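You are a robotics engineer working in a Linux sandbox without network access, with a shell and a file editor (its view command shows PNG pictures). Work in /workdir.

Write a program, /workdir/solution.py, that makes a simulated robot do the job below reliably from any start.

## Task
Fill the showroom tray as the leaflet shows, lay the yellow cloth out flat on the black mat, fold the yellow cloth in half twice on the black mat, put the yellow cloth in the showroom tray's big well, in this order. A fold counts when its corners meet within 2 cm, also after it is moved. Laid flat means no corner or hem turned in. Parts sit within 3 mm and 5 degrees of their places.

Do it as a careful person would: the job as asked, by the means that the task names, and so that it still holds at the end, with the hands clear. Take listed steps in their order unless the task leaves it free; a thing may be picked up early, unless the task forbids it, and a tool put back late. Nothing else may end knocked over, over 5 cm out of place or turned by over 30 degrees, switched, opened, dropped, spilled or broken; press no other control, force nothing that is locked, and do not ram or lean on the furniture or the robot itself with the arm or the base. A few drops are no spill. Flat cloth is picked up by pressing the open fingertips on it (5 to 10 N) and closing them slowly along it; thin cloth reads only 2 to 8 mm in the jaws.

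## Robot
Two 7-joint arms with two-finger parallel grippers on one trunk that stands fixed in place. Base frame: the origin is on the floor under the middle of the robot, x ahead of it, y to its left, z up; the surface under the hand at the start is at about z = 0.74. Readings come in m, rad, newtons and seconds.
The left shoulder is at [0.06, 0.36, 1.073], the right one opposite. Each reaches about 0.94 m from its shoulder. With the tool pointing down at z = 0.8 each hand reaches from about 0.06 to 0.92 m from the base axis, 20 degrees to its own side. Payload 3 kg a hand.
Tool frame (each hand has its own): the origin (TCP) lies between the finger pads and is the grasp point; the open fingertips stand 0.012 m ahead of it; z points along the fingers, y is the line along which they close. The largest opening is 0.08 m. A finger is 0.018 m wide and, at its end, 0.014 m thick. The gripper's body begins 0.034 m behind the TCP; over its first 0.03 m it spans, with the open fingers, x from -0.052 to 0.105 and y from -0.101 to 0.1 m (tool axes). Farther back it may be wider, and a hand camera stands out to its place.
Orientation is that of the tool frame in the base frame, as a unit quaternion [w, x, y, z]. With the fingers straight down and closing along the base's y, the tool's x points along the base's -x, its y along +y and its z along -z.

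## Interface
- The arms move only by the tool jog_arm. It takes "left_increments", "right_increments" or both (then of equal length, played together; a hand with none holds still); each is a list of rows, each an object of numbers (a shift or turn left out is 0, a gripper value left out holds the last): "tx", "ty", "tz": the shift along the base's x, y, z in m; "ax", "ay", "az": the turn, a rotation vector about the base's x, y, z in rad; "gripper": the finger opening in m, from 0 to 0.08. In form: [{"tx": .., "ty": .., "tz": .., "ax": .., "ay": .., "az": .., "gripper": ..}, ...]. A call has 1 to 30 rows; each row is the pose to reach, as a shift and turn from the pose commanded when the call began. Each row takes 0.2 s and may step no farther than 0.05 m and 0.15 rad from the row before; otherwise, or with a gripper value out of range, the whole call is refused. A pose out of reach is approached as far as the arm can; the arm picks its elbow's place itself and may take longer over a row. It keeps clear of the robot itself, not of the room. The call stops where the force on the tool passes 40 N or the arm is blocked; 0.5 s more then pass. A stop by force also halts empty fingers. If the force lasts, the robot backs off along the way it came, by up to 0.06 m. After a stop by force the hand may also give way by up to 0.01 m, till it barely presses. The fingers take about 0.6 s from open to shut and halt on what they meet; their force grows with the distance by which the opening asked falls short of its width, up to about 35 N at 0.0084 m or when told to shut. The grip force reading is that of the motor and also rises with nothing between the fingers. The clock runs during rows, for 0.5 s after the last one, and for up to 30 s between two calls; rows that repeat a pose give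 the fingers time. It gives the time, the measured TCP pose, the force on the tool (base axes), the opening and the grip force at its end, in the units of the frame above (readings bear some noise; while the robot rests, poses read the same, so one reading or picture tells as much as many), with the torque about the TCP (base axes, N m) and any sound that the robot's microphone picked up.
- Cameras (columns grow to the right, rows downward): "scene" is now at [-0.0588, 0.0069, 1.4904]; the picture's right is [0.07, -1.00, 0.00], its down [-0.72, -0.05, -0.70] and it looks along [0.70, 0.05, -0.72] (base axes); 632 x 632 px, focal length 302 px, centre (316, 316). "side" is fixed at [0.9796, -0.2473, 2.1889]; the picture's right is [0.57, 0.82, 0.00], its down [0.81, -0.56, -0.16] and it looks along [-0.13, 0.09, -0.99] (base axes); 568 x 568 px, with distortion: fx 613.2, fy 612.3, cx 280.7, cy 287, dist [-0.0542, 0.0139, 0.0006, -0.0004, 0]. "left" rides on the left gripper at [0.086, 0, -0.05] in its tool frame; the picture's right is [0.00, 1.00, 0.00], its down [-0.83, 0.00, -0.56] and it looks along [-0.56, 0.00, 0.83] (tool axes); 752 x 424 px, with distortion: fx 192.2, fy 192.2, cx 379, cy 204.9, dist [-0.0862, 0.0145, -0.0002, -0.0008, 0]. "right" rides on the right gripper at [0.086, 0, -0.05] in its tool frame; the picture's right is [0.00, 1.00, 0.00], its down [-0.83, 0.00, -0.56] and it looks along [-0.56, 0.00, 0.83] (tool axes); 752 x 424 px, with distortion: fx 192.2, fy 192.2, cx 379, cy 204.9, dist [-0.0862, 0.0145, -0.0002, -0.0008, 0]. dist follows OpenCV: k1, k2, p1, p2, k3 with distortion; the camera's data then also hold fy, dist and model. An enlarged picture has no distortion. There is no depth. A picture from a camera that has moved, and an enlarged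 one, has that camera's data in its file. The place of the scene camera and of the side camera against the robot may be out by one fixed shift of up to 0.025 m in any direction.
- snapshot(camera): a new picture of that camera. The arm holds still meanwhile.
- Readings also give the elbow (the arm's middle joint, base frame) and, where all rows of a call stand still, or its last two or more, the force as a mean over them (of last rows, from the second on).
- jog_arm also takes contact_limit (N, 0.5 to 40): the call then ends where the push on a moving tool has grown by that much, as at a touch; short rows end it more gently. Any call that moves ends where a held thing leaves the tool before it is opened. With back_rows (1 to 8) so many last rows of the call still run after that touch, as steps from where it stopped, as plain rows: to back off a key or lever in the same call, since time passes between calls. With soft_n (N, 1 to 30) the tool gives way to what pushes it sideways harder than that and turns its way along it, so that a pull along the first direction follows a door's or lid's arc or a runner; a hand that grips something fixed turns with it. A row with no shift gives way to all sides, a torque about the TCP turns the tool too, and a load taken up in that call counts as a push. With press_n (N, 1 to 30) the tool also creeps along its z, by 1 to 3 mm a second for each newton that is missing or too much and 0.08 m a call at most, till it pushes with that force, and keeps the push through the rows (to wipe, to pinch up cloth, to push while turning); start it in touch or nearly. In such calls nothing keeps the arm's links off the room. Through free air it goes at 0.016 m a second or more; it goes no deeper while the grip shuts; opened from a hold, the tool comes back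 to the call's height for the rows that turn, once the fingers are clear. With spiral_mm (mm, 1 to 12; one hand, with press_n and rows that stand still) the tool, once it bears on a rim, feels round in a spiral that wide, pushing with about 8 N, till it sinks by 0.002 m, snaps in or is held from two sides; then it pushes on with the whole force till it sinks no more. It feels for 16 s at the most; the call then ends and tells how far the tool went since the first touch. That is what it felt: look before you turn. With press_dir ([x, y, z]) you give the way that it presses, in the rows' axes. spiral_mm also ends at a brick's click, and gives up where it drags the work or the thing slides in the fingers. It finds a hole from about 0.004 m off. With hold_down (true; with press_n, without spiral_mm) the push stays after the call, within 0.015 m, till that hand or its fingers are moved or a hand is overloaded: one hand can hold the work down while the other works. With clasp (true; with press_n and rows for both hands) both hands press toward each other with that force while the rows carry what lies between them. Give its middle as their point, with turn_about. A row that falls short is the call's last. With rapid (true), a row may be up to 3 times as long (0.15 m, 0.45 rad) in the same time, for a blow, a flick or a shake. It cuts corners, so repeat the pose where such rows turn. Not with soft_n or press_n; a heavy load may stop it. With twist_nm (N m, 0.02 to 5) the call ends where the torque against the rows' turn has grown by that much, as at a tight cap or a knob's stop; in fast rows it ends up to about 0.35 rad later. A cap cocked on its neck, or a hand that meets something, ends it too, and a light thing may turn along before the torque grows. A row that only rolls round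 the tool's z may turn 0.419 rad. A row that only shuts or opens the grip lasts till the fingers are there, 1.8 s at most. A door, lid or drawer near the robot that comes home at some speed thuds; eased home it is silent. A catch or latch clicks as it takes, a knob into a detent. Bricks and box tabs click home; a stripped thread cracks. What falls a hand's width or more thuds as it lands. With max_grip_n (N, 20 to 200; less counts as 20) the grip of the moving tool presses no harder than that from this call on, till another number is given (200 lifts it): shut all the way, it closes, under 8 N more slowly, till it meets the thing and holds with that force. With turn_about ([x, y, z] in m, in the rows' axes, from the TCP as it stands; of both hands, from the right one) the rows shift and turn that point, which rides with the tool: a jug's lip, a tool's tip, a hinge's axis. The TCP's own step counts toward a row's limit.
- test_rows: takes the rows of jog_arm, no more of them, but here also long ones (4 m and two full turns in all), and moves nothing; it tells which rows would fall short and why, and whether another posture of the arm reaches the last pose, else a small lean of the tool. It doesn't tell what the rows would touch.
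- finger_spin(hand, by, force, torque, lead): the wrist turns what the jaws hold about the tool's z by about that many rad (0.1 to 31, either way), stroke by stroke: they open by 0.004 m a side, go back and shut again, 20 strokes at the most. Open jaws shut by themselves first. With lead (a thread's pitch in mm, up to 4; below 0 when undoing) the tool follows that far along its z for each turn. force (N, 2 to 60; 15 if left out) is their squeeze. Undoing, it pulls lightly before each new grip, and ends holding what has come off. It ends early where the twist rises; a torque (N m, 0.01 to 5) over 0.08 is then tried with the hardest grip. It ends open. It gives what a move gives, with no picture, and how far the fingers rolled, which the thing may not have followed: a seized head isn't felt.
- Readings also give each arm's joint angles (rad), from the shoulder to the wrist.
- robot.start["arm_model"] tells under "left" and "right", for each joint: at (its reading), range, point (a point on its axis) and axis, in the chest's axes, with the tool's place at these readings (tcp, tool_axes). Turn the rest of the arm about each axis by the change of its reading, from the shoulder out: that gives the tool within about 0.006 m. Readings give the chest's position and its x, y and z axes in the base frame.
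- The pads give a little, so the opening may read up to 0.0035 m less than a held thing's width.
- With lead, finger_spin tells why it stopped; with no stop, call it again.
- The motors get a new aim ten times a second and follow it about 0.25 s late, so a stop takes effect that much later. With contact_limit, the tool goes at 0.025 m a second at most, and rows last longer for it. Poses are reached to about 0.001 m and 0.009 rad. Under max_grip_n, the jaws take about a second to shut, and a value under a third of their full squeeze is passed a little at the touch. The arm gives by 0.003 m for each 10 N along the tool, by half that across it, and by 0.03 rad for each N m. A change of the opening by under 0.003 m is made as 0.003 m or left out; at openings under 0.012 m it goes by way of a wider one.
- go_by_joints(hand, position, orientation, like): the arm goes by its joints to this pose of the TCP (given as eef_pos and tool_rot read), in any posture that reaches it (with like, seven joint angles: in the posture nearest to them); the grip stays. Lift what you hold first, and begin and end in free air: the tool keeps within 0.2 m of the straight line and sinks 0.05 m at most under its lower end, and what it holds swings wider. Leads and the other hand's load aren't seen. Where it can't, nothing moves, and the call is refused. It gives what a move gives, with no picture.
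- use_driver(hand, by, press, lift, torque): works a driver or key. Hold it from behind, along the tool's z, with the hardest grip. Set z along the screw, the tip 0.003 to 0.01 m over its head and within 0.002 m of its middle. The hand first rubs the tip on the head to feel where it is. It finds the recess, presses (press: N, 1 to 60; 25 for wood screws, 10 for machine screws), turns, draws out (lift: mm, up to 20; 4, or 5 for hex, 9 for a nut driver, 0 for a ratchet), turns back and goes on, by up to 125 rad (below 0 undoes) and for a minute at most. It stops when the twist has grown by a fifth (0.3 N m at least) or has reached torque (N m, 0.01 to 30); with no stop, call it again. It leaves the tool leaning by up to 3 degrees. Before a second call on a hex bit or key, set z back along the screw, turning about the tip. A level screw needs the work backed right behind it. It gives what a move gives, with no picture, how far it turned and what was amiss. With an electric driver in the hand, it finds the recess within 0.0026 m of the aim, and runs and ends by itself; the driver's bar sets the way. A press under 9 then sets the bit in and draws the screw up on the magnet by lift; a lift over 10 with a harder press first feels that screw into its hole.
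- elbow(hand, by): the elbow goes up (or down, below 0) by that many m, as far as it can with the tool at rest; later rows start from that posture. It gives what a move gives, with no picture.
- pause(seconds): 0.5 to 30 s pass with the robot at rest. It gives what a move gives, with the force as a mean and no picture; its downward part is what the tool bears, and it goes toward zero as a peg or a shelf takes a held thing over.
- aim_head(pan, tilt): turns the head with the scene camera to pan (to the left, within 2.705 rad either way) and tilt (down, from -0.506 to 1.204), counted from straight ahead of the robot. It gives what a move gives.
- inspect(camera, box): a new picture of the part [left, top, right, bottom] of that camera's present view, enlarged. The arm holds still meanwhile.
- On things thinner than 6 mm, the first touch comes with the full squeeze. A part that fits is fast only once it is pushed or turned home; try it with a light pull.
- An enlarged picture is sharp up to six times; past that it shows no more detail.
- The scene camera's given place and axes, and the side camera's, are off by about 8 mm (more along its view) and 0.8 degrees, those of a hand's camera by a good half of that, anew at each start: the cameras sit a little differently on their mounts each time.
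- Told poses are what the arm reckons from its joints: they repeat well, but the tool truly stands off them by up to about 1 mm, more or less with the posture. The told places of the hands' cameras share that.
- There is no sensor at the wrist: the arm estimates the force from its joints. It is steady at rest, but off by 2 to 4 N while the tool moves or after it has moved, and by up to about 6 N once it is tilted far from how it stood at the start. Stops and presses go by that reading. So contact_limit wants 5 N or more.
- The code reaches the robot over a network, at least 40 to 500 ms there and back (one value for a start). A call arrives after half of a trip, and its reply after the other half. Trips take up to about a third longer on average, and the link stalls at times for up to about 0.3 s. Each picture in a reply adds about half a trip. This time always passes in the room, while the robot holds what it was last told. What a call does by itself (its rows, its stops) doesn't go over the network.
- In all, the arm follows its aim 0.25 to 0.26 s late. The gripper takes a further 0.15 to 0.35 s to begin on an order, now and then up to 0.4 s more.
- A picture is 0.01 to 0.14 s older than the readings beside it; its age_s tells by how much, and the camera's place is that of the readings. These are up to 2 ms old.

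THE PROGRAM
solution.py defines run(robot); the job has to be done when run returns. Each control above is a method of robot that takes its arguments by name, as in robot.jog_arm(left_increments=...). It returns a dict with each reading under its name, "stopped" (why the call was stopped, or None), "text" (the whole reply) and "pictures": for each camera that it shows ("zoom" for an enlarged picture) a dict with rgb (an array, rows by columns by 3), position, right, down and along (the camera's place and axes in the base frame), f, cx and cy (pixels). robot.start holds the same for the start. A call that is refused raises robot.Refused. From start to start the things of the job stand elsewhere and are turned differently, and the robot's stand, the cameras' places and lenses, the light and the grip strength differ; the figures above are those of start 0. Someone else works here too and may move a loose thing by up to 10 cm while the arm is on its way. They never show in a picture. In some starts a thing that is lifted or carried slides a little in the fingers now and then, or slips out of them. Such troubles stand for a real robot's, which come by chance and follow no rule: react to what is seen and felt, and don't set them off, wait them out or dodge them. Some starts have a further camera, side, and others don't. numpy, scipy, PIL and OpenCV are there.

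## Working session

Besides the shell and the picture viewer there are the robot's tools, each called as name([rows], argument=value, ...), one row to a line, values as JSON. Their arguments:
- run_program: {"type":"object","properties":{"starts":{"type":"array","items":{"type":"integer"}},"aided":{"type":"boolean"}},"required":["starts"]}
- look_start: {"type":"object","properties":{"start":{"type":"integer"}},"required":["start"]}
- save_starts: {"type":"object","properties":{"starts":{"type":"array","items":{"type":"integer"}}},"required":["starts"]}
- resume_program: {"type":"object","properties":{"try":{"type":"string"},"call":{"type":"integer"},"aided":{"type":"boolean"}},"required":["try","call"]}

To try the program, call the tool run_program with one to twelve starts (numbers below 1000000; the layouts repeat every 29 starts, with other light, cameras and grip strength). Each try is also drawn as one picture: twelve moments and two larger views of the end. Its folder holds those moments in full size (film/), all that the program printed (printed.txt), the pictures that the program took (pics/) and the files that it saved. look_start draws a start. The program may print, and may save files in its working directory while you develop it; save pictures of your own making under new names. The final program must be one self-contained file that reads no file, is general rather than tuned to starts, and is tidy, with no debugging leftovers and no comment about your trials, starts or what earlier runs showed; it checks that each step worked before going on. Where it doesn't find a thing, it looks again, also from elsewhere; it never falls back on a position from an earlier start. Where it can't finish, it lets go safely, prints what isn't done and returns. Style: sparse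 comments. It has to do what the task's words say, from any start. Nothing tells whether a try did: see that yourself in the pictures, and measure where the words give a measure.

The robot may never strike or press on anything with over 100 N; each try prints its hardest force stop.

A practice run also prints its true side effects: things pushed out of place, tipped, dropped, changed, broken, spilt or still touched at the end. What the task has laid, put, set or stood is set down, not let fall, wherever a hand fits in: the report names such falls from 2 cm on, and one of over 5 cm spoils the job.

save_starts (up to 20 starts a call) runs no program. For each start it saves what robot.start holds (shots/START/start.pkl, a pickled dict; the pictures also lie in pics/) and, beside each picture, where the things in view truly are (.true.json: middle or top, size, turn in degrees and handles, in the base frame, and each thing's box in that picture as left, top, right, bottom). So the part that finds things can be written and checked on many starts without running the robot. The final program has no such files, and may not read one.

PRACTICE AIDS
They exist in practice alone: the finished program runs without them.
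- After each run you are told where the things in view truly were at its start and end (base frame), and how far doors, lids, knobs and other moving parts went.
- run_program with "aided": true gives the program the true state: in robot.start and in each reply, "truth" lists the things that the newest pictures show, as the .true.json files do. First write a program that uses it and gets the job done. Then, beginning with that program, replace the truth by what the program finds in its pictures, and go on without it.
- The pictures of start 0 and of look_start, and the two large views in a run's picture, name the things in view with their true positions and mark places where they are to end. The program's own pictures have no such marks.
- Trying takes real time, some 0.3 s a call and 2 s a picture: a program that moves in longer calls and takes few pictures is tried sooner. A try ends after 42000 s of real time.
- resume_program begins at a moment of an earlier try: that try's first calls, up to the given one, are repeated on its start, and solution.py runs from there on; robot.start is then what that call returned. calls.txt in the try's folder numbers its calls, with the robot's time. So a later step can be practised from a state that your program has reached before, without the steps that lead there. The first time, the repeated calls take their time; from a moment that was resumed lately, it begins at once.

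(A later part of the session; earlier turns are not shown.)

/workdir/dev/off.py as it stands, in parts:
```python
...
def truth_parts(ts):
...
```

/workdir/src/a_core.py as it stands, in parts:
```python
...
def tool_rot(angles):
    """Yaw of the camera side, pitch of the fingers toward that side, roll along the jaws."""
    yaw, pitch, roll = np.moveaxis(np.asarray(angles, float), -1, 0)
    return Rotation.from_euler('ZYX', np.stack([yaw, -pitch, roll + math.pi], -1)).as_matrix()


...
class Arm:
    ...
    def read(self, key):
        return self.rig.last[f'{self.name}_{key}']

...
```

```bash
cd /workdir && cat src/c_room.py src/d_tray.py src/f_main.py
```

```text
# ---------------------------------------------------------------- what is where, and ways through it

STOCK = [(PACK, colour) for colour in ORDER] + [(WATCH, colour) for colour in ORDER] + \
    [(CHARGER, 'blue')] * 4 + [(BOTTLE, 'sky')]
LENS_PLACE = np.array([0.086, 0, -0.05])
LENS_AXIS = np.array([-0.56, 0, 0.83])

# centre, half sizes, corner radius and height of the tray's plate and walls, in its own frame
TRAY_WALLS = [((0.082, -0.04), (0.168, 0.128), 0, 0), (RINGS[4], (0.018, 0.018), 0.018, 0.013)] + \
    [((0.087 * k, 0), (0.002, 0.091), 0, 0.021) for k in (-1, 1)] + \
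    [((0, 0.089 * k), (0.089, 0.002), 0, 0.021) for k in (-1, 1)] + \
    [(slot, (0.015, 0.023), 0, 0.014) for slot in SLOTS.values()]


def lattice(xs, ys, zs):
    return np.array(list(itertools.product(xs, ys, zs)), float)


HAND_POINTS = np.concatenate([
    lattice(np.linspace(-0.052, 0.034, 6), np.linspace(-0.101, 0.101, 13), [-0.034]),
    lattice([-0.052], np.linspace(-0.101, 0.101, 13), [-0.055, -0.08]),
    lattice([-0.055], [-0.03, 0, 0.03], [-0.105, -0.13, -0.16]),
    lattice(np.linspace(0.05, 0.105, 5), np.linspace(-0.028, 0.028, 4), [-0.034]),
    lattice([0.105], [-0.028, 0.028], [-0.075])])


def hand_points(opening):
    fingers = [[x * half, side * (opening / 2 + y * thick), z] for side in (-1, 1) for x in (-1, 0, 1)
               for y in (0, 0.5, 1) for z, half, thick in
               ((TIP, 0.009, 0.014), (0.002, 0.0095, 0.016), (-0.01, 0.0105, 0.019), (-0.024, 0.0105, 0.026))]
    return np.r_[fingers, HAND_POINTS]


class Room:
    def __init__(self, rig):
        self.rig = rig
        self.table = 0.74
        self.tray = self.leaflet = self.mat = None
        self.parts = []

    # -- free space

    def blocks(self, skip):
        """Upright prisms that stand in the way: (owner, centre, yaw, half sizes, corner radius, top)."""
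        blocks = []
        for part in self.parts:
            if part not in skip:
                points = part.world(np.concatenate(part.kind.bodies))
                if abs(part.rot[2, 2]) > 0.98:
                    shape = part.pos[:2], part.yaw, part.kind.half[:2], part.kind.radius
                else:
                    centre, size, turn = cv2.minAreaRect(points[:, :2].astype(np.float32) * 1000)
                    shape = np.array(centre) / 1000, math.radians(turn), np.array(size) / 2000, 0
                blocks.append((part, *shape, points[:, 2].max()))
        if self.tray:
            blocks += [(None, self.tray.world(at(centre, 0))[:2], self.tray.yaw, half, radius,
                        self.tray.pos[2] + height - 0.002) for centre, half, radius, height in TRAY_WALLS]
        return blocks

    def gaps(self, arm, poses, shape, skip=()):
        """For each pose, how far the hand (points in its frame) keeps from each part, and (None) from the rest."""
        poses = np.asarray(poses, float).reshape(-1, 6)
        points = poses[:, None, :3] + shape @ tool_rot(poses[:, 3:]).transpose(0, 2, 1)
        wrist = arm.wrist(poses)[:, None] + 0.065 * np.r_[[-UP], [at(0.7 * along(k), -0.7) for k in range(6)]]
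        points = np.concatenate([points, wrist], axis=1).astype(np.float32)
        rest = np.minimum(points[..., 2].min(1) - self.table + 0.01,
                          np.linalg.norm(poses[:, :2] - self.rig.other(arm).pos[:2], axis=1) - 0.24)
        if self.leaflet:
            rest = np.minimum(rest, ((points - self.leaflet[0]) @ self.leaflet[1]).min(1) - 0.005)
        gaps = {None: rest}
        for owner, centre, yaw, half, radius, top in self.blocks(skip):
            near = (points[..., 2] < top + 0.02) & (np.abs(points[..., 0] - centre[0]) < norm(half) + 0.02)
            gap = np.full(points.shape[:2], 0.02)
            gap[near] = np.maximum(rim_distance((points[near][:, :2] - centre) @ rot_z(yaw)[:2, :2], half, radius),
                                   points[near][:, 2] - top)
            gaps[owner] = np.minimum(gaps.get(owner, 1), gap.min(1))
        return gaps

    def gap(self, arm, poses, shape, skip=()):
        return np.min(list(self.gaps(arm, poses, shape, skip).values()), axis=0)

    def route(self, arm, end, heights, shape, skip=()):
        """Stops from the present pose to a pose over the end, at the first of these heights that has a free way."""
        start = arm.pose
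        vias = lattice(np.arange(0.55, 0.9, 0.05), (start[1] + end[1]) / 2 + np.arange(-0.25, 0.26, 0.05), [0])[:, :2]
        detour = np.linalg.norm(vias - start[:2], axis=1) + np.linalg.norm(vias - end[:2], axis=1)
        for z in heights:
            a, b = level(start, z), level(end, z)
            ways = [[a, b]]
            for via in vias[np.argsort(detour)][:40]:
                ways += [[a, np.r_[via, z, (a[3:] + b[3:]) / 2], b], [a, np.r_[via, a[2:]], np.r_[via, b[2:]], b]]
            needed = min(0.008, self.gap(arm, [a, b], shape, skip).min() - 0.001)
            spare = min(0.008, arm.slack([a, b]).min() - 0.002)
            if needed < 0.001:
                continue
            for way in ways:
                poses = np.concatenate([np.linspace(p, q, 1 + row_count(q - p, 0.07)) for p, q in zip(way, way[1:])])
                if arm.slack(poses).min() >= spare and self.gap(arm, poses, shape, skip).min() >= needed:
                    return way
        return None

    def travel(self, arm, end, opening=None):
        """Take the empty hand over everything to this pose."""
        self.untwist(arm)
        z = max(min(arm.pos[2], end[2]), self.table + 0.11)
        way = self.route(arm, end, (z, z + 0.05, z + 0.1), hand_points(opening or arm.opening))
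        if way is None:
            return False
        if arm.pos[2] < way[0][2] - 0.002:
            if not arm.go(way[0]):
                return False
        return arm.go(*way[1:-1], *([way[-1]] if end[2] < way[-1][2] - 0.002 else []), end, opening=opening)

    def untwist(self, arm):
        """Bring a shoulder that has wound itself up back into the plain posture."""
        if abs(arm.read('joint angles')[2]) > 1.2:
            high = level(arm.pose, max(arm.pos[2], self.table + 0.22))
            arm.go(high)
            high[:2] = arm.shoulder[:2] + 0.62 * along(arm.azimuth(high))
            try:
                arm.settle(high)
            except self.rig.robot.Refused:
                pass

    def park(self, arm):
        y = 0.55 if arm.side > 0 else self.tray.pos[1] - 0.06
        end = np.array([0.6, y, self.table + 0.24, 0, 0, 0])
        end[3] = arm.azimuth(end) + arm.side * np.clip(arm.side * (arm.angles[0] - arm.azimuth(arm.pos)), 0, 4.5)
        if norm(arm.pos - end[:3]) > 0.02:
            self.travel(arm, end)

    # -- looking

    def aim(self, arm, target, eyes, opening=None):
        """Put the hand's camera at the first of these places from which it can face the target."""
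        for eye in eyes:
            angles = lattice(np.arange(24) * math.pi / 12, (0, 0.2, 0.4, 0.6, 0.75), [0])
            rots = tool_rot(angles)
            poses = arm.unwrap(np.c_[eye - rots @ LENS_PLACE, angles])
            off = np.arccos(np.clip(rots @ LENS_AXIS @ unit(target - eye), -1, 1))
            good = (off < 0.3) & (arm.slack(poses) > 0.012) & (poses[:, 2] > self.table + 0.1) & \
                (self.gap(arm, poses, hand_points(0.08)) > 0.008)
            cost = np.where(good, off + 0.15 * np.abs(poses[:, 3] - arm.angles[0]), np.inf)
            if good.any() and self.travel(arm, poses[np.argmin(cost)], opening):
                return True
        return False

    def look_down(self, arm, spot, half, height=0.3):
        target = at(spot, self.table)
        back = at(unit(arm.shoulder[:2] - target[:2]), 0)
        if self.aim(arm, target, [target + height * UP + back * d for d in (0, 0.05, 0.1, 0.18, 0.26)], opening=0.08):
            return [arm.camera.zoom(cube(target, [half, half, 0]))]
        return []

    def find_tray(self):
        """Find the tray, and from several sides of it the right camera's mount error."""
        rig, arm = self.rig, self.rig.right
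        balance(rig.head.whole or rig.head.snap())
        self.park(rig.left)
        for spot in ((0.74, -0.33), (0.72, -0.15), (0.6, -0.4), (0.7, 0.05)):
            self.aim(arm, at(spot, self.table), [at(spot, self.table + 0.32) - [0.1, 0, 0]])
            balance(arm.camera.snap())
            self.tray = find_tray(arm.camera.whole, self.table)
            if self.tray:
                break
        else:
            raise Trouble('the tray was not found')
        self.tray.pos[2] = self.table + TRAY_FLOOR
        row = self.tray.world(at((POCKETS['red'] + POCKETS['green']) / 2, 0))
        views, wide = [arm.camera.whole], [arm.camera.whole]
        for offset in ((-0.13, 0, 0.17), (-0.02, -0.12, 0.17), (0.07, -0.03, 0.18), (0.02, 0.1, 0.2)):
            if self.aim(arm, row, [row + offset + [-d, 0, 0] for d in (0, 0.02, 0.05)]):
                views.append(arm.camera.zoom(self.tray.world(np.concatenate([e[0] for e in TRAY.edges])) +
                                             cube([0, 0, 0], 0.012)[:, None]))
        fit([self.tray], views, play=UPRIGHT, cameras=[arm.camera],
            reaches=(0.012, 0.012, 0.008, 0.005, 0.003, 0.002, 0.001, 0.001))
        if self.tray.support < 0.7:
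            raise Trouble('the tray could not be measured')
        self.table = self.tray.pos[2] - TRAY_FLOOR
        return views

    def find_leaflet(self):
        arm, views = self.rig.right, []
        target = self.tray.world([0.36, 0.06, 0.08])
        for side in (0.0, 0.12, 0.24, -0.1):
            if self.aim(arm, self.tray.world([0.1, side, 0]), [self.tray.world([0.1, side, 0.28])]):
                views.append(arm.camera.zoom(cube(target, [0.06, 0.16, 0.09])))
            if len(views) > 1:
                self.leaflet = find_leaflet(views[-2:], self.tray, self.table)
                if self.leaflet:
                    return
        self.leaflet = self.tray.world([0.255, 0, 0]), self.tray.rot @ [-0.92, 0, 0.39]

    def survey(self, wanted):
        """Find the wanted parts afresh: first beside the tray, then all over the table."""
        right, left = self.rig.right, self.rig.left
        rounds = [[(right, (x, y)) for x, y in ((0.17, 0.17), (0.15, 0.3), (0.05, 0.31), (-0.04, 0.3), (-0.03, 0.17))],
                  [(right, (x, y)) for x, y in ((0.07, 0.2), (0, 0), (0.17, -0.02), (0.07, -0.15))],
                  [(left, (x, y)) for x, y in ((0, 0.45), (0.18, 0.42), (0.1, 0.6))]]
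        boxes = [((-0.13, 0.1), (0.3, 0.42)), ((-0.13, -0.3), (0.33, 0.45)), ((-0.13, -0.3), (0.36, 0.75))]
        wanted, views = list(wanted), []
        for stops, box in zip(rounds, boxes):
            if stops[0][0] is left:
                self.park(right)
            for arm, spot in stops:
                views += self.look_down(arm, self.tray.world(at(spot, 0))[:2], 0.11)
            if stops[0][0] is left:
                self.park(left)
            for kind, colour in dict.fromkeys(wanted):
                for part in find_parts(kind, colour, views, self.table, self.tray.pos[:2] + np.array(box),
                                       self.parts, wanted.count((kind, colour))):
                    self.parts.append(part)
                    wanted.remove((kind, colour))
            if not wanted:
                break
        fit([part for part in self.parts if not part.placed], views, self.parts, reaches=(0.003, 0.002, 0.001))
        return wanted

    def calibrate(self):
        """Find the mount errors of the head's and the left hand's cameras from the parts."""
        rig = self.rig
        middle = np.mean([part.pos for part in self.parts], axis=0)
        self.park(rig.right)
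        calibrate(rig.head, [rig.head.zoom([part.pos + cube([0, 0, 0], 0.04) for part in self.parts])],
                  self.parts, self.table)
        views = []
        target = at(middle[:2] + [-0.02, 0.06], self.table)
        for offset in ((-0.1, 0.1, 0.24), (0.02, 0.2, 0.22), (0, 0.04, 0.26)):
            back = at(unit(rig.left.shoulder[:2] - target[:2]), 0)
            if self.aim(rig.left, target, [target + offset + back * d for d in (0, 0.04, 0.08, 0.14)]):
                if not views:
                    balance(rig.left.camera.snap())
                views.append(rig.left.camera.zoom(cube(target, [0.12, 0.12, 0])))
        if views:
            calibrate(rig.left.camera, views, self.parts, self.table)
        self.park(rig.left)


# ---------------------------------------------------------------- filling the tray

PITCHES = np.array([0, 0.2, 0.35, 0.5, 0.65, 0.8])
IN_HAND = np.array([0.003, 0.0003, 0.003, 0.005, 0.1, 0.005])
LOOSE = np.array([0.01, 0.01, 0.003, 0.05, 0.05, 0.3])


def turns_of(kind):
    return np.arange(24) * math.pi / 12 if kind.round else np.arange(4) * math.pi / 2


def span(kind, turn):
    """Width between the jaws when the hand is turned by this against the thing."""
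    return 0.019 if kind is BOTTLE else 2 * kind.half[int(abs(math.cos(turn)) > 0.7)]


def hold_poses(arm, kind, pos, yaw):
    """Hand poses for an upright thing, by turn and pitch; low things are held clear of the pockets' rims."""
    turn, pitch = np.meshgrid(turns_of(kind), PITCHES, indexing='ij')
    if kind.half[2] > 0.01:
        ahead, rise = 0 * pitch, kind.half[2] - (0.012 if kind is PACK else 0.007) + 0 * pitch
    else:
        ahead = 0.006 * pitch * np.cos(pitch) - TIP * np.sin(pitch)
        rise = 0.0035 - kind.half[2] + 0.009 * np.sin(pitch) + TIP * np.cos(pitch)
    yaw = yaw + turn
    return arm.unwrap(np.stack([pos[0] + ahead * np.cos(yaw), pos[1] + ahead * np.sin(yaw), pos[2] + rise,
                                yaw, pitch, 0 * yaw], -1))


def mismatch(part, goal):
    """Distance, height, tilt and turn of a part against its place."""
    period = {PACK: math.pi, WATCH: 2 * math.pi}.get(part.kind, 1e-9)
    return (norm((part.pos - goal.pos)[:2]), abs(part.pos[2] - goal.pos[2]), math.acos(min(1, part.rot[2, 2])),
            abs(wrap(part.yaw - goal.yaw, period)))


class Filler:
    def __init__(self, room):
        self.room, self.rig = room, room.rig
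        tray = room.tray

        def place(kind, colour, xy):
            return Thing(kind, colour, tray.world(at(xy, kind.half[2])), tray.yaw - math.pi / 2)

        self.steps = [[place(CHARGER, 'blue', ring) for ring in RINGS[:4]],
                      [place(WATCH, colour, POCKETS[colour]) for colour in ORDER],
                      [place(PACK, colour, SLOTS[colour]) for colour in ORDER],
                      [place(BOTTLE, 'sky', RINGS[4])]]
        self.yard = cv2.convexHull(np.array([part.pos[:2] for part in room.parts], np.float32))
        self.failed = {}

    # -- planning

    def holds(self, arm, part, pos, yaw, margin):
        poses = hold_poses(arm, part.kind, pos, yaw)
        widths = np.array([span(part.kind, turn) for turn in turns_of(part.kind)])
        gaps = {}
        for width in set(widths):
            rows = widths == width
            for owner, gap in self.room.gaps(arm, poses[rows], hand_points(width + margin), [part]).items():
                gaps.setdefault(owner, np.zeros(poses.shape[:2]))[rows] = gap.reshape(-1, len(PITCHES))
        return poses, np.minimum(arm.slack(poses), arm.slack(raised(poses, 0.09))), gaps

    def rate(self, arm, part, pos, yaw, margin=0.011):
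        poses, slack, gaps = self.holds(arm, part, pos, yaw, margin)
        gap = np.min(list(gaps.values()), axis=0)
        score = np.minimum(gap, 0.008) + 0.3 * np.minimum(slack, 0.03) - 0.006 * PITCHES
        for name, pose in self.failed.get(part, ()):
            if name == arm.name:
                score -= 0.01 * (np.linalg.norm((poses - pose) * [1, 1, 1, 0.03, 0.03, 0], axis=-1) < 0.012)
        return np.where((gap > 0.002) & (slack > 0.004), score, -np.inf), poses

    def pairing(self, part, take, put):
        """The best (score, turn index, pitch index, hand pose at the goal) for these two ratings."""
        index = np.arange(len(take[0]))
        period = {PACK: 2, WATCH: 4}.get(part.kind, 1)
        swing = np.abs(take[1][:, None, :, 3] - put[1][None, :, :, 3])
        total = np.where(((index[:, None] - index) % period == 0)[..., None],
                         take[0][:, None] + put[0][None] - 0.001 * swing, -np.inf)
        i, j, p = np.unravel_index(np.argmax(total), total.shape)
        return total[i, j, p], i, p, put[1][j, p]

    def spots(self, part):
        """Free places on the table and in the big well, the roomiest first."""
        room, height = self.room, part.kind.half[2]
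        low, high = self.yard.min((0, 1)), self.yard.max((0, 1))
        spots = [at(xy, room.table + height) for xy in
                 itertools.product(np.arange(low[0], high[0], 0.02), np.arange(low[1], high[1], 0.02))
                 if cv2.pointPolygonTest(self.yard, tuple(map(float, xy)), True) > 0.015]
        spots += list(room.tray.world(lattice((-0.055, -0.03, -0.005), (-0.055, -0.025, 0, 0.025, 0.055), [height])))
        others = [other for other in room.parts if other is not part]

        def merit(spot):
            far = [(norm((other.pos - spot)[:2]), other) for other in others]
            if min(d for d, _ in far) < 0.05:
                return -1
            clash = [d for d, other in far if not other.placed and (other.kind.half[2] > 0.01) != (height > 0.01)]
            return min(clash + [0.14]) + 0.3 * min(0.08, *(d for d, _ in far)) - 0.03 * norm(spot - part.pos)

        return sorted((spot for spot in spots if merit(spot) > 0), key=merit, reverse=True)

    def aside(self, part, puts=None):
        """A move to a free spot from which the right hand gets the part (to one of these goals)."""
        right, best = self.rig.right, None
        for arm in (right, self.rig.left):
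            take, found = self.rate(arm, part, part.pos, part.yaw), 0
            if take[0].max() == -np.inf:
                continue
            for rank, spot in enumerate(self.spots(part)):
                options = []
                for yaw in [0.0] if part.kind.round else np.arange(0, math.pi * (1 + (part.kind is WATCH)), math.pi / 6):
                    first = self.pairing(part, take, self.rate(arm, part, spot, yaw))
                    if first[0] > -np.inf:
                        again = self.rate(right, part, spot, yaw)
                        then = max(self.pairing(part, again, put)[0] for put in puts) if puts else again[0].max()
                        options.append((first[0] + then - 0.0002 * rank, arm, part, *first[1:],
                                        Thing(part.kind, part.colour, spot, yaw)))
                options = [option for option in options if option[0] > -np.inf]
                best = max(options + [best] * bool(best), key=lambda option: option[0], default=None)
                found += bool(options)
                if found >= 6:
                    break
            if best:
                return best[1:]
        return None

    def unblock(self, part, depth=0):
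        """A move that takes away something that keeps the hands from this part."""
        crowds = []
        for arm in self.rig.arms:
            _, slack, gaps = self.holds(arm, part, part.pos, part.yaw, 0.011)
            for index in zip(*np.nonzero(slack > 0.004)):
                crowd = [owner for owner, gap in gaps.items() if gap[index] <= 0.002]
                if crowd and all(owner and not owner.placed for owner in crowd):
                    crowds.append((len(crowd) + 0.7 * (arm.side > 0) + 0.5 * PITCHES[index[1]], crowd))
        blockers = list(dict.fromkeys(owner for _, crowd in sorted(crowds, key=lambda c: c[0]) for owner in crowd))
        for blocker in blockers:
            move = self.aside(blocker)
            if move:
                return move
        return next(filter(None, (self.unblock(blocker, depth + 1) for blocker in blockers if depth < 1)), None)

    def plan(self, goals):
        right, direct, wanted = self.rig.right, [], []
        for part in self.room.parts:
            own = [goal for goal in goals if (goal.kind, goal.colour) == (part.kind, part.colour)][:1]
            if own and not part.placed:
                put = self.rate(right, part, own[0].pos, own[0].yaw, 0.006)
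                score, *move = self.pairing(part, self.rate(right, part, part.pos, part.yaw), put)
                direct.append((score, right, part, *move, own[0]))
                wanted.append((part, put))
        best = max(direct, key=lambda move: move[0])
        if best[0] > -np.inf:
            return best[1:]
        moves = itertools.chain((self.aside(part, [put]) for part, put in wanted),
                                (self.unblock(part) for part, _ in wanted))
        return next(filter(None, moves), None)

    # -- looking

    def close_view(self, arm, part):
        return arm.camera.zoom(part.world(cube([0, 0, 0], part.kind.half + 0.012)))

    def read_button(self, watch):
        """Turn the watch head's frame so that its button is on the +x side."""
        room, arm = self.room, self.rig.right
        sights = sorted(((side, swing) for side in (0, math.pi) for swing in (0, 0.5, -0.5)),
                        key=lambda s: abs(s[1]) + 0.5 * math.cos(watch.yaw + sum(s) - arm.azimuth(watch.pos)))
        for side, swing in sights:
            eye = watch.pos + at(0.15 * along(watch.yaw + side + swing), 0.17)
            line = np.linspace(watch.pos, eye, 40)[:20]
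            if any((np.maximum(rim_distance((line[:, :2] - centre) @ rot_z(yaw)[:2, :2], half, radius), line[:, 2] - top)
                    < 0.01).any() for owner, centre, yaw, half, radius, top in room.blocks([watch]) if top > room.table + 0.03):
                continue
            if not room.aim(arm, watch.pos, [eye]):
                continue
            view, seen = self.close_view(arm, watch), copy.copy(watch)
            others = [part for part in room.parts if part is not watch]
            fit([seen], [view], others, reaches=(0.005, 0.003, 0.002, 0.001, 0.001))
            if seen.support < 0.4:
                return False
            side = button_side(view, seen, others)
            if side:
                watch.rot, watch.button_known = seen.rot @ rot_z(math.pi * (side < 0)), True
                return True
        return True

    def strays(self, view):
        """The loose parts that should show in this view but are no longer where they were."""
        room, gone = self.room, []
        for part in room.parts:
            others = [other for other in room.parts if other is not part]
            pixels = view.project(part.world(cube([0, 0, 0], part.kind.half)))
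            if not part.placed and norm(part.pos - view.eye) < 0.3 and view.sees(pixels).all() and \
                    sample(hidden_mask(view, part, others), pixels).mean() < 0.3:
                seen = copy.copy(part)
                fit([seen], [view], others, reaches=(0.004, 0.002, 0.001))
                if seen.support < 0.15 or norm(seen.pos - part.pos) > 0.006:
                    gone.append(part)
        return gone

    def refind(self, parts):
        room = self.room
        room.parts = [part for part in room.parts if part not in parts]
        self.room.park(self.rig.left)
        missing = room.survey([(part.kind, part.colour) for part in parts])
        if missing:
            raise Trouble('not found: ' + ', '.join(str(Thing(kind, colour, UP)) for kind, colour in missing))

    # -- moving

    def take(self, arm, part, turn, pitch):
        """Grip the part; tell the hand's pose if that worked."""
        room, kind = self.room, part.kind
        width = span(kind, turns_of(kind)[turn])
        pose = hold_poses(arm, kind, part.pos, part.yaw)[turn, pitch]
        if not room.travel(arm, level(pose, room.table + 0.105), width + 0.011):
            self.failed.setdefault(part, []).append((arm.name, pose))
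            return None
        gone = self.strays(arm.camera.snap())
        before, others = copy.copy(part), [other for other in room.parts if other is not part]
        fit([part], [self.close_view(arm, part)], others, reaches=(0.006, 0.004, 0.002, 0.001, 0.001))
        if part.support < 0.35 or gone:
            self.refind(set(gone) | ({part} if part.support < 0.35 else set()))
            return None
        pose = hold_poses(arm, kind, part.pos, part.yaw)[turn, pitch]
        if norm(part.pos - before.pos) > 0.002 and self.rate(arm, part, part.pos, part.yaw)[0][turn, pitch] == -np.inf:
            return None
        if arm.go(level(pose, arm.pos[2] - 0.004), pose, speed=0.05, contact_limit=8):
            arm.grip(0.0, rows=1, max_grip_n=22)
            if -0.005 < arm.width - width < 0.003:
                return pose
            arm.grip(width + 0.011, rows=1)
        arm.go(level(arm.pose, room.table + 0.105))
        self.failed.setdefault(part, []).append((arm.name, pose))
        self.refind([part])
        return None

    def carry(self, arm, part, end):
        """Take the held part, as low as the way allows, to over this pose."""
        room = self.room
        offset, turn = (part.pos - arm.pos) @ arm.rot, arm.rot.T @ part.rot
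        half = part.kind.half
        load = offset + lattice(np.linspace(-1, 1, 5), np.linspace(-1, 1, 5), (-1, 0)) * half @ turn.T
        hang = arm.pos[2] - part.pos[2] + half[2]
        way = room.route(arm, end, room.table + hang + np.array([0.038, 0.048, 0.07, 0.1]),
                         np.r_[hand_points(arm.width), load], [part])
        arrived = bool(way) and arm.go(way[0], speed=0.08) and arm.go(*way[1:], speed=0.15)
        part.pos, part.rot = arm.pos + arm.rot @ offset, arm.rot @ turn
        return arrived

    def lower(self, arm, part, goal):
        """Bring the held part down into its place, from where it is seen to sit in the fingers."""
        seen = copy.copy(part)
        fit([seen], [self.close_view(arm, part)], play=IN_HAND, frame=arm.rot,
            reaches=(0.008, 0.006, 0.004, 0.002, 0.001, 0.001))
        note('in hand', part, seen, arm)
        if seen.support < 0.3:
            seen = part
        offset, pose = (seen.pos - arm.pos) @ arm.rot, arm.pose
        lean = seen.rot[:, 2] @ at(along(pose[3]), 0)
        pose[4] += math.asin(lean) * (abs(lean) > 0.03)
        pose[5] = 0
        if not part.kind.round:
            pose[3] += wrap(goal.yaw - seen.yaw, math.pi)
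        pose[:3] = goal.pos + 0.001 * UP - tool_rot(pose[3:]) @ offset
        above = raised(pose, 0.017 if part.kind.half[2] > 0.01 else 0.007)
        arm.go(level(pose, max(arm.pos[2] - 0.004, above[2])), above, speed=0.05, contact_limit=8)
        arm.go(pose, speed=0.012, contact_limit=7)
        note('lowered', part, arm.pos - pose[:3], arm.read('ft_force'))
        part.pos, part.rot = arm.pos + arm.rot @ offset, goal.rot.copy()

    def move(self, arm, part, turn, pitch, end, goal):
        room, kind = self.room, part.kind
        if self.take(arm, part, turn, pitch) is None:
            return
        width = span(kind, turns_of(kind)[turn])
        if not self.carry(arm, part, end):
            note('carry failed', part, arm.width, self.rig.last['stopped'])
            if arm.width > width - 0.006:
                raise Trouble(f'no way to carry the {part}')
            arm.go(level(arm.pose, room.table + 0.12))
            self.refind([part])
            return
        self.lower(arm, part, goal)
        arm.grip(width + 0.007, rows=1)
        arm.go(raised(arm.pose, 0.03), level(arm.pose, room.table + 0.115), speed=0.12)
        part.pos, part.rot = goal.pos.copy(), goal.rot.copy()
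        fit([part], [self.close_view(arm, part)], room.parts, play=LOOSE * [1, 1, 0.01, 1, 1, 1],
            reaches=(0.005, 0.003, 0.002, 0.001, 0.001))
        note('set down', part, goal, mismatch(part, goal))
        if part.support < 0.3:
            self.refind([part])
        elif any(goal in step for step in self.steps) and np.all(np.array(mismatch(part, goal)) < [0.0025, 0.002, 0.06, 0.07]):
            part.placed = goal

    def fill(self):
        room, rig = self.room, self.rig
        for _ in range(60):
            filled = [part.placed for part in room.parts]
            goals = next(filter(None, ([goal for goal in step if goal not in filled] for step in self.steps)), None)
            if not goals:
                return
            if goals[0].kind is WATCH:
                room.park(rig.left)
                lost = [part for part in room.parts if part.kind is WATCH and not part.button_known and
                        not self.read_button(part)]
                if lost:
                    self.refind(lost)
                    continue
            move = self.plan(goals)
            if move is None:
                raise Trouble(f'no way to get at the {goals[0]}')
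            room.park(rig.other(move[0]))
            note('move', move)
            self.move(*move)
        raise Trouble('the tray is not filled')


# ---------------------------------------------------------------- the job

def fill_tray(room):
    room.find_tray()
    room.find_leaflet()
    missing = room.survey(STOCK)
    if missing:
        raise Trouble('not all parts were found')
    room.calibrate()
    Filler(room).fill()
```

```bash
cd /workdir && for f in dev/dbg.py dev/hooks.py dev/m_tray.py dev/mk.sh dev/off.py dev/t11.py dev/last.sh dev/truth.py dev/mont.py; do echo "## $f"; cat $f; done
```

```text
## dev/dbg.py


# ---- practice helpers
import pickle
np.set_printoptions(precision=4, suppress=True, linewidth=170)
def truth(reply, name):
    return [t for t in reply.get('truth', []) if name in t['name']]
def say(tag, arm):
    print(tag, arm.rig.last['time_s'], arm.pos, np.round(arm.angles, 2), 'F', arm.read('ft_force'), 'w', arm.width, arm.rig.last['stopped'])
class Spy:
    """Keeps the newest truth."""
    def __init__(s, robot):
        s._r = robot; s.cloth = None; s.things = []; s.t = 0
        s._see(robot.start)
    def _see(s, r):
        if isinstance(r, dict) and r.get('time_s'): s.t = r['time_s']
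        if isinstance(r, dict) and r.get('truth') and r.get('pictures'):
            s.things = r['truth']
            c = truth(r, 'cloth')
            if c: s.cloth = c[0]
    def __getattr__(s, k):
        v = getattr(s._r, k)
        if k in ('start', 'Refused'): return v
        def f(**kw):
            r = v(**kw); s._see(r)
            if k in ('jog_arm', 'go_by_joints', 'elbow'):
                ex = [l for l in r['text'].split('\n') if not l.startswith(('left_', 'right_', 'time_s', 'chest', 'head pan', 'left joints allow', 'right joints allow'))]
                if ex: print('   [%s]' % r['time_s'], ' | '.join(ex)[:300])
            return r
        return f
    def own(s): return np.array(s.cloth['own_corners'])
    def tell(s, tag): print(tag, s.cloth['own_corners'], s.cloth['lies_open'], s.cloth['top_z'])
def pack_view(v, things=None):
    d = {k: x for k, x in vars(v).items() if k not in ('camera', 'tints', 'rgb', 'hidden')}
    d['png'] = cv2.imencode('.png', v.rgb)[1]; d['name'] = v.camera.name; d['mount'] = v.camera.mount.copy(); d['gain'] = v.camera.gain.copy(); d['things'] = things
    return d
## dev/hooks.py

VIEWS = []; SPY = []
def _hook(name):
    plain = getattr(Camera, name)
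    def f(self, *a, **k):
        v = plain(self, *a, **k)
        import inspect as _i
        VIEWS.append((_i.stack()[1].function + '/' + _i.stack()[2].function + '@%.0f' % SPY[0].t, pack_view(v, SPY[0].things)))
        return v
    setattr(Camera, name, f)
_hook('snap'); _hook('zoom')
def true_of(part):
    c = [t for t in SPY[0].things if t['name'].endswith(part.kind.name) and (part.colour not in ORDER or t['name'].startswith(part.colour))]
    return min(c, key=lambda t: norm(np.array(t['centre']) - part.pos)) if c else None
def vs(part):
    t = true_of(part)
    if not t: return 'no truth s%.2f' % part.support
    return 'err %s yaw %.0f tilt %.0f/%s s%.2f' % (np.round((part.pos - t['centre']) * 1000, 1), 0 if part.kind.round else math.degrees(wrap(part.yaw - math.radians(t['yaw']))), math.degrees(math.acos(min(1, part.rot[2, 2]))), t.get('tilt'), part.support)
def note(tag, *a):
    t = '%.0f' % SPY[0].t
    if tag == 'move':
        arm, part, turn, pitch, end, goal = a[0]
        print(t, 'MOVE', arm.name, part, part.pos, 'turn', turn, 'pitch', PITCHES[pitch], '->', end[:4], 'q', np.round(arm.read('joint angles'), 1))
    elif tag == 'in hand':
        print(t, '  hand: shift', np.round((a[1].pos - a[0].pos) @ a[2].rot * 1000, 1), vs(a[1]), 'w', a[2].width)
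    elif tag == 'set down':
        tr = true_of(a[0])
        print(t, '  down:', np.round(np.array(a[2]) * [1000, 1000, 57, 57], 1), vs(a[0]), 'true-goal', tr and np.round((tr['centre'] - a[1].pos) * 1000, 1), tr and tr['yaw'])
    else:
        print(t, ' ', tag, *a)
def guarded(robot, job):
    robot = Spy(robot); SPY.append(robot)
    try:
        job(robot)
    except Exception:
        import traceback; traceback.print_exc()
    pickle.dump(VIEWS, open('views.pkl', 'wb'))
## dev/m_tray.py

def job(robot):
    room = Room(Rig(robot))
    room.find_tray(); print('tray', room.tray.pos, room.tray.yaw, room.tray.support, room.rig.right.camera.mount * 1000, robot.t)
    room.find_leaflet(); print('leaflet', room.leaflet, robot.t)
    print('missing', room.survey(STOCK), robot.t)
    room.calibrate(); print('mounts', room.rig.left.camera.mount * 1000, room.rig.head.mount * 1000, robot.t)
    Filler(room).fill()
    print('FILLED')
def run(robot): guarded(robot, job)
## dev/mk.sh
#!/bin/bash
cd /workdir; cat src/*.py dev/dbg.py dev/hooks.py dev/$1.py > solution.py; python3 -m py_compile solution.py; date
## dev/off.py
import json,glob,sys,pickle,os,time
sys.path.insert(0,'/workdir')
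for _f in sorted(glob.glob('/workdir/src/*.py')): exec(compile(open(_f).read(),_f,'exec'))
from dev.mont import mont
from dev.truth import things as true_things
np.set_printoptions(precision=4,suppress=True,linewidth=170)
class FakeCam:
    def __init__(s,name): s.name=name; s.mount=np.zeros(6); s.gain=np.ones(3); s.arm=None if name=='scene' else name
def unpack(d,cams):
    v=View.__new__(View); vars(v).update({k:x for k,x in d.items() if k not in('png','name','mount','gain')})
    v.rgb=cv2.imdecode(d['png'],1); v.tints={}
    v.camera=cams.setdefault(d['name'],FakeCam(d['name'])); v.saved=(d['mount'],d['gain']); return v
def views_of(run):
    cams={}
    return [(t,unpack(d,cams)) for t,d in pickle.load(open(f'/workdir/runs/{run}/views.pkl','rb'))],cams
def draw(v,things,crop=None):
    im=v.rgb[...,::-1].copy(); S=16
    for t in things:
        for pts in [e[0] for e in t.kind.edges]+t.kind.bodies[1:]:
            h=cv2.convexHull((v.project(t.world(pts))*S).astype(np.int32)); cv2.polylines(im,[h],True,(0,255,255),1,cv2.LINE_AA,4)
    c=cv2.findContours(hand_mask(v),0,1)[0]; cv2.drawContours(im,c,-1,(255,0,255),1)
    return im
KINDS={'pack':PACK,'head':WATCH,'charger':CHARGER,'bottle':BOTTLE}
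def truth_parts(ts):
    out=[]
    for t in ts:
        k=KINDS.get(t['name'].split()[-1])
        if k:
            p=np.array(t['centre']); 
            if t.get('tilt',0)==0 and abs(p[2]-0.74-k.half[2])<0.0011: p[2]=0.74+k.half[2]
            out.append(Thing(k,{CHARGER:'blue',BOTTLE:'sky'}.get(k,t['name'].split()[0]),p,math.radians(t['yaw'])))
    return out
## dev/t11.py
# offline planner check on all layouts
exec(open('/workdir/dev/off.py').read())
def note(*a): pass
class Rob:
    pass
for s in map(int,sys.argv[1:]) if sys.argv[1:] else range(29):
    t0=time.time()
    rob=Rob(); rob.start=pickle.load(open(f'shots/{s}/start.pkl','rb')); rig=Rig(rob); room=Room(rig); T=true_things(s)
    w=np.array([t for t in T if 'well' in t['name']][0]['top'])
    room.tray=Thing(TRAY,None,w); room.parts=truth_parts(T); room.leaflet=(w+[0.275,0,-0.008],np.array([-0.88,0,0.47]))
    rig.last=dict(rig.last); rig.last['left_eef_pos']=[0.6,0.55,0.98]; rig.last['right_eef_pos']=[0.6,w[1]-0.06,0.98]
    F=Filler(room); log=[]
    for _ in range(40):
        filled=[p.placed for p in room.parts]
        goals=next(filter(None,([g for g in st if g not in filled] for st in F.steps)),None)
        if not goals: break
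        m=F.plan(goals)
        if m is None: log.append('STUCK '+str(goals[0])+str([p.pos for p in room.parts if p.kind is goals[0].kind and not p.placed])); break
        arm,part,turn,pitch,end,goal=m
        fin=any(goal in st for st in F.steps)
        log.append(('' if fin else '['+arm.name[0].upper())+part.kind.name[0]+str(pitch)+('' if fin else ']'))
        part.pos,part.rot=goal.pos.copy(),goal.rot.copy(); part.placed=goal if fin else False
    print(s,len(room.parts),len(log),' '.join(log),'%.0fs'%(time.time()-t0))
## dev/last.sh
#!/bin/bash
# montage of the program's zoomed pictures of the n-th last run
cd /workdir; R=$(ls -d runs/* | tail -${1:-1} | head -1); echo $R; date
python3 dev/mont.py tmp/m1.png ${2:-4} ${3:-400} $(ls $R/pics/*zoom.png | grep -v /000_ | tail -n +${4:-1})
## dev/truth.py
import json,glob,numpy as np
def things(s):
    th={}
    for f in glob.glob(f'/workdir/shots/{s%29}/pics/*.true.json'):
        for t in json.load(open(f))['things']:
            th[(t['name'],tuple(t.get('centre',t.get('top'))))]=t
    return list(th.values())
## dev/mont.py
import sys,cv2,numpy as np
def mont(files,out,cols,w,crop=None):
    ims=[]
    for f in files:
        im=cv2.imread(f) if isinstance(f,str) else f
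        if crop: im=im[crop[1]:crop[3],crop[0]:crop[2]]
        h=int(im.shape[0]*w/im.shape[1]); ims.append(cv2.resize(im,(w,h),interpolation=cv2.INTER_AREA if w<im.shape[1] else cv2.INTER_CUBIC))
    H=max(i.shape[0] for i in ims)
    rows=(len(ims)+cols-1)//cols
    M=np.zeros((rows*H,cols*w,3),np.uint8)
    for k,i in enumerate(ims):
        M[k//cols*H:k//cols*H+i.shape[0],k%cols*w:k%cols*w+w]=i
    cv2.imwrite(out,M)
if __name__=='__main__':
    mont(sys.argv[4:],sys.argv[1],int(sys.argv[2]),int(sys.argv[3]))
```

View /workdir/start0/pics/000_scene.png

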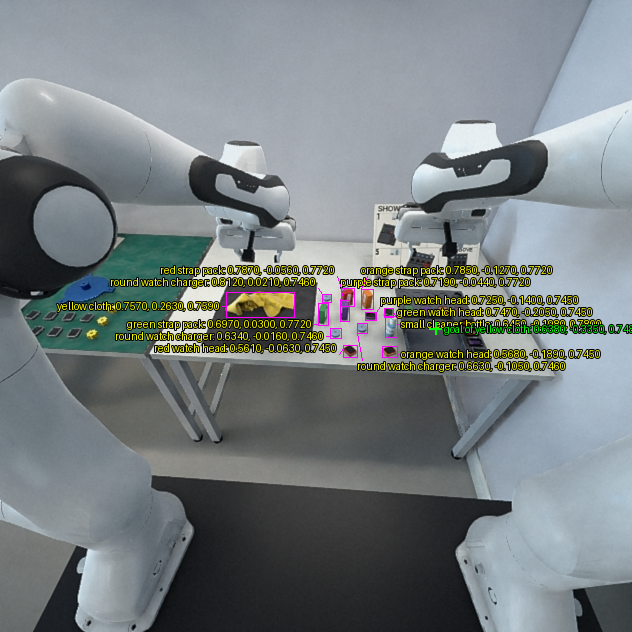

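```bash
cd /workdir && python3 - <<'E'
p='src/a_core.py'; s=open(p).read()
s=s.replace('''    yaw, pitch, roll = np.moveaxis(np.asarray(angles, float), -1, 0)
    return Rotation.from_euler('ZYX', np.stack([yaw, -pitch, roll + math.pi], -1)).as_matrix()
''','''    euler = np.reshape(angles, (-1, 3)) * [1, -1, 1] + [0, 0, math.pi]
    return Rotation.from_euler('ZYX', euler).as_matrix().reshape(*np.shape(angles), 3)
''')
open(p,'w').write(s)
E
(python3 dev/t11.py $(seq 0 14) > tmp/p1.txt 2>&1 &); timeout 550 python3 dev/t11.py $(seq 15 28) > tmp/p2.txt 2>&1; sleep 5; cat tmp/p1.txt tmp/p2.txt
```

```text
15 13 18 c2 c2 c1 [Rc4] c1 w0 [Rs1] w0 [Rs2] w3 [Rs0] w0 s0 s0 s0 [Ls2] s2 b1 2s
16 13 16 c1 c2 c3 [Rs0] c1 w0 w0 [Rw5] w0 [Rs0] w3 s0 s0 s0 s0 b1 1s
17 13 15 c2 c2 [Rc0] c1 [Rs0] c2 w0 w0 w0 [Rs0] w3 s0 s0 s0 STUCK orange strap pack[array([ 0.901, -0.097,  0.772])] 1s
18 13 10 c1 c1 c2 [Rs1] c3 w0 w2 [Rs0] w1 STUCK purple watch head[array([ 0.899 , -0.163 ,  0.7455])] 1s
19 13 16 c1 c1 c2 [Rs0] c3 w0 w0 w3 [Rs0] w0 s0 s0 s1 [Rs3] s1 b1 1s
20 13 13 c1 c2 c2 c2 w0 w0 w0 w2 s0 s0 s0 s1 b1 0s
21 13 16 c1 c1 [Lc3] c1 [Rb0] [Lc4] c1 w2 w0 w2 [Rs1] w1 s0 s0 s1 STUCK orange strap pack[array([ 0.907, -0.106,  0.772])] 1s
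22 13 15 c1 c1 c2 [Lc0] c1 w0 w0 [Rs0] w0 w3 s0 s0 s0 s0 b1 1s
23 13 17 c2 c2 [Lc1] c1 [Lc2] c1 w0 w2 [Lw2] w0 [Rs1] w0 s0 s0 s0 s0 b1 3s
24 13 16 c1 c1 c1 [Rs0] c2 w0 w3 [Rw2] w0 [Rs0] w2 s0 s0 [Rs0] s0 STUCK purple strap pack[array([ 0.891, -0.178,  0.772])] 2s
25 13 17 c1 c1 [Rc4] c1 [Rs0] c3 w0 w2 [Rw4] w0 [Rb0] w2 s0 s0 s0 s0 b1 1s
26 13 16 c2 c2 [Lc2] c2 [Rb0] c1 w0 w2 w2 [Rs5] w3 s0 s0 s0 s0 b1 1s
27 13 15 c1 c1 c2 c3 w0 w0 w1 [Rs0] w0 s0 s0 s2 [Rs2] s0 b1 1s
28 13 16 c1 c1 c2 c1 w0 w2 [Rb3] [Rs0] w0 [Rw4] w1 s0 s0 s0 s1 b1 1s
```

```bash
cd /workdir && cat tmp/p1.txt; python3 - <<'E'
exec(open('/workdir/dev/off.py').read())
import matplotlib
E
python3 - <<'E'
exec(open('/workdir/dev/off.py').read())
for s in (17,18,21,24):
    T=true_things(s); w=np.array([t for t in T if 'well' in t['name']][0]['top'])
    print(s,w)
    for p in truth_parts(T): print('   ',p,p.pos-w,round(math.degrees(p.yaw)))
E
```

```text
17 [ 0.638 -0.385  0.748]
    bottle [0.268 0.225 0.032] 15
    charger [ 0.      0.37   -0.0015] 114
    green watch head [ 0.031   0.142  -0.0025] -82
    green strap pack [-0.023  0.301  0.024] -110
    charger [ 0.152   0.328  -0.0015] -72
    purple watch head [ 0.192   0.246  -0.0025] -172
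    purple strap pack [0.094 0.291 0.024] -59
    charger [ 0.04    0.273  -0.0015] 176
    orange watch head [ 0.114   0.205  -0.0025] 63
    orange strap pack [0.263 0.288 0.024] 146
    charger [-0.079   0.309  -0.0015] 95
    red watch head [ 0.041   0.205  -0.0025] -171
    red strap pack [0.188 0.178 0.024] -38
18 [ 0.638 -0.335  0.748]
    bottle [-0.095  0.324  0.032] -9
    charger [-0.055   0.226  -0.0015] -171
    green watch head [ 0.116   0.146  -0.0025] -84
    green strap pack [0.114 0.199 0.024] -10
    charger [ 0.033   0.137  -0.0015] 59
    purple watch head [ 0.261   0.172  -0.0025] -111
    purple strap pack [0.095 0.33  0.024] 12
    charger [-0.003   0.369  -0.0015] -9
    orange watch head [ 0.02    0.204  -0.0025] 97
    orange strap pack [0.164 0.251 0.024] -3
    charger [ 0.235   0.284  -0.0015] 94
    red watch head [-0.014   0.305  -0.0025] 129
    red strap pack [-0.088  0.382  0.025] -23
21 [ 0.638 -0.335  0.748]
    bottle [0.104 0.318 0.032] 33
    charger [-0.067   0.167  -0.0015] -113
    green watch head [ 0.123   0.249  -0.0025] -78
    green strap pack [0.178 0.256 0.024] -71
    charger [ 0.129   0.376  -0.0015] -17
    purple watch head [ 0.026   0.278  -0.0025] 109
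    purple strap pack [-0.018  0.343  0.024] -17
    charger [-0.002   0.175  -0.0015] -120
    orange watch head [ 0.189   0.143  -0.0025] -23
    orange strap pack [0.269 0.229 0.024] 129
    charger [ 0.227   0.334  -0.0015] -57
    red watch head [-0.04    0.258  -0.0025] 132
    red strap pack [-0.096  0.337  0.024] -85
24 [ 0.638 -0.435  0.748]
    bottle [0.012 0.324 0.032] 95
    charger [-0.073   0.213  -0.0015] -15
    green watch head [ 0.064   0.147  -0.0025] -81
    green strap pack [0.109 0.329 0.024] -67
    charger [-0.005   0.16   -0.0015] 111
    purple watch head [ 0.211   0.143  -0.0025] -18
    purple strap pack [0.253 0.257 0.024] -47
    charger [ 0.025   0.245  -0.0015] -28
    orange watch head [-0.078   0.153  -0.0025] -69
    orange strap pack [0.129 0.158 0.024] 92
    charger [ 0.189   0.289  -0.0015] 34
    red watch head [-0.041  0.377 -0.001] 113
    red strap pack [-0.045  0.32   0.024] 167Traceback (most recent call last):
  File "<stdin>", line 2, in <module>
ModuleNotFoundError: No module named 'matplotlib'
```

```bash
cd /workdir && sleep 5; cat tmp/p1.txt; ps aux | grep t11 | head -3
```

```text
agent     3078  0.0  0.0   4320  2584 ?        S    03:02   0:00 grep t11
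```

```bash
cd /workdir && sleep 20; cat tmp/p1.txt; pkill -f t11.py; for s in $(seq 0 14); do timeout 40 python3 -u dev/t11.py $s || echo "$s timeout"; done
```

```text
0 13 15 c2 c4 [Rs0] [Rs1] c2 c3 w0 w0 w2 w0 s0 s0 s0 s0 b1 1s
1 13 18 c2 c1 [Lc2] c1 [Lc4] c1 w0 w0 [Rw5] w0 [Rs0] w0 s0 s0 s0 [Rs2] s0 b1 2s
2 13 14 c3 c3 [Rc4] c3 [Rc4] c3 w0 [Rw4] w0 [Rs1] [Rs0] [Rw3] w0 STUCK purple watch head[array([ 0.907 , -0.109 ,  0.7455])] 2s
3 timeout
4 timeout
5 13 18 c1 c1 c1 [Rb0] c3 w0 w2 [Rs0] w2 [Rs1] [Rw4] w0 s0 s0 s1 [Rs4] s1 b1 2s
6 13 9 c1 c2 c2 [Ls5] c2 w0 w0 w2 STUCK red watch head[array([ 0.902 , -0.203 ,  0.7455])] 1s
7 13 14 c4 c2 [Rs0] c2 [Rs0] c3 w0 w0 w0 w2 s0 s0 s0 STUCK green strap pack[array([ 0.923, -0.236,  0.772])] 1s
8 13 14 c1 c1 c2 c1 w0 w2 w2 [Rb0] w0 s0 s0 s0 s0 b1 0s
9 13 12 c1 c1 c1 [Lc3] c1 [Rw2] w0 [Rs0] w0 [Rw4] w0 STUCK red watch head[array([ 0.854 , -0.114 ,  0.7455])] 2s
10 13 17 c4 c1 [Lc2] c2 [Rs0] c3 w0 w2 [Rw4] w0 [Lw3] w0 s0 s0 s0 s2 b1 3s
11 13 40 c1 [Rs1] c2 [Rs0] c2 [Rs0] c1 w0 w0 w0 [Rb0] [Rb0] [Rb0] [Rb0] [Rb0] [Rb0] [Rb0] [Rb0] [Rb0] [Rb0] [Rb0] [Rb0] [Rb0] [Rb0] [Rb0] [Rb0] [Rb0] [Rb0] [Rb0] [Rb0] [Rb0] [Rb0] [Rb0] [Rb0] [Rb0] [Rb0] [Rb0] [Rb0] [Rb0] [Rb0] 4s
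12 13 16 c1 c1 [Rs4] c2 [Rb0] [Rs1] c1 w0 w0 w0 w2 s0 s0 s1 s0 b1 1s
13 13 15 c1 c2 c2 c2 w0 w0 [Rw4] w0 [Rs4] w2 s0 s0 s0 s0 b1 1s
14 13 15 c1 c2 c3 c1 w0 w0 [Rs0] w0 w2 s0 s0 s0 [Rs3] s0 b1 1s
```

```bash
cd /workdir && python3 - <<'E'
exec(open('/workdir/dev/off.py').read())
T=true_things(7)
for t in T: print(t)
E
ls shots/7/pics
```

```text
{'name': 'small cleaner bottle', 'centre': [0.604, -0.153, 0.78], 'size': [0.028, 0.028, 0.08], 'yaw': 39.0, 'tilt': 0, 'foot_top_z': [0.74, 0.82], 'box': [99, 112, 177, 142]}
{'name': 'round watch charger', 'centre': [0.762, -0.116, 0.746], 'size': [0.034, 0.034, 0.013], 'yaw': -78.0, 'tilt': 0, 'foot_top_z': [0.74, 0.753], 'box': [216, 198, 237, 215]}
{'name': 'green watch head', 'centre': [0.767, -0.26, 0.745], 'size': [0.033, 0.039, 0.011], 'yaw': -89.0, 'tilt': 0, 'foot_top_z': [0.74, 0.751], 'box': [153, 199, 166, 206]}
{'name': 'green strap pack', 'centre': [0.923, -0.236, 0.772], 'size': [0.038, 0.022, 0.064], 'yaw': -151.0, 'tilt': 0, 'foot_top_z': [0.74, 0.804], 'box': [184, 251, 222, 286]}
{'name': 'round watch charger', 'centre': [0.612, -0.092, 0.746], 'size': [0.034, 0.034, 0.013], 'yaw': -167.0, 'tilt': 0, 'foot_top_z': [0.74, 0.753], 'box': [186, 113, 215, 139]}
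{'name': 'purple watch head', 'centre': [0.706, -0.119, 0.745], 'size': [0.033, 0.039, 0.011], 'yaw': 89.0, 'tilt': 0, 'foot_top_z': [0.74, 0.751], 'box': [199, 170, 225, 191]}
{'name': 'purple strap pack', 'centre': [0.673, -0.178, 0.772], 'size': [0.038, 0.022, 0.064], 'yaw': -157.0, 'tilt': 0, 'foot_top_z': [0.74, 0.804], 'box': [126, 151, 190, 191]}
{'name': 'round watch charger', 'centre': [0.819, -0.017, 0.746], 'size': [0.034, 0.034, 0.013], 'yaw': -28.0, 'tilt': 0, 'foot_top_z': [0.74, 0.753], 'box': [273, 221, 292, 236]}
{'name': 'orange watch head', 'centre': [0.836, -0.225, 0.745], 'size': [0.033, 0.039, 0.011], 'yaw': -8.0, 'tilt': 0, 'foot_top_z': [0.74, 0.751], 'box': [186, 226, 208, 241]}
{'name': 'orange strap pack', 'centre': [0.741, -0.035, 0.772], 'size': [0.038, 0.022, 0.064], 'yaw': -70.0, 'tilt': 0, 'foot_top_z': [0.74, 0.804], 'box': [231, 188, 273, 224]}
{'name': 'round watch charger', 'centre': [0.829, -0.147, 0.746], 'size': [0.034, 0.034, 0.013], 'yaw': -154.0, 'tilt': 0, 'foot_top_z': [0.74, 0.753], 'box': [217, 224, 237, 239]}
{'name': 'red watch head', 'centre': [0.621, -0.254, 0.745], 'size': [0.033, 0.039, 0.011], 'yaw': -96.0, 'tilt': 0, 'foot_top_z': [0.74, 0.751], 'box': [93, 122, 133, 149]}
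{'name': 'red strap pack', 'centre': [0.741, -0.182, 0.772], 'size': [0.038, 0.022, 0.064], 'yaw': -101.0, 'tilt': 0, 'foot_top_z': [0.74, 0.804], 'box': [153, 189, 204, 221]}
{'name': 'yellow cloth', 'centre': [0.75, 0.19, 0.763], 'corners': [[0.773, 0.304, 0.753], [0.662, 0.105, 0.743], [0.718, 0.074, 0.748], [0.798, 0.25, 0.769]], 'top_z': 0.804, 'own_corners': [[0.782, 0.283, 0.743], [0.75, 0.196, 0.744], [0.662, 0.105, 0.743], [0.665, 0.169, 0.755]], 'lies_open': 0.23, 'box': [316, 153, 443, 236]}
{'name': 'black mat', 'top': [0.78, 0.19, 0.742], 'size': [0.36, 0.36], 'yaw': -90.0}
{'name': "showroom tray's big well", 'top': [0.688, -0.385, 0.748], 'size': [0.174, 0.17], 'yaw': -90.0}
000_left.json
000_left.png
000_left.true.json
000_right.json
000_right.png
000_right.true.json
000_scene.json
000_scene.png
000_scene.true.json
000_side.json
000_side.png
000_side.true.json
```

```bash
cd /workdir && dev/mk.sh m_tray
```

```text
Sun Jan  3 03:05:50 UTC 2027
```

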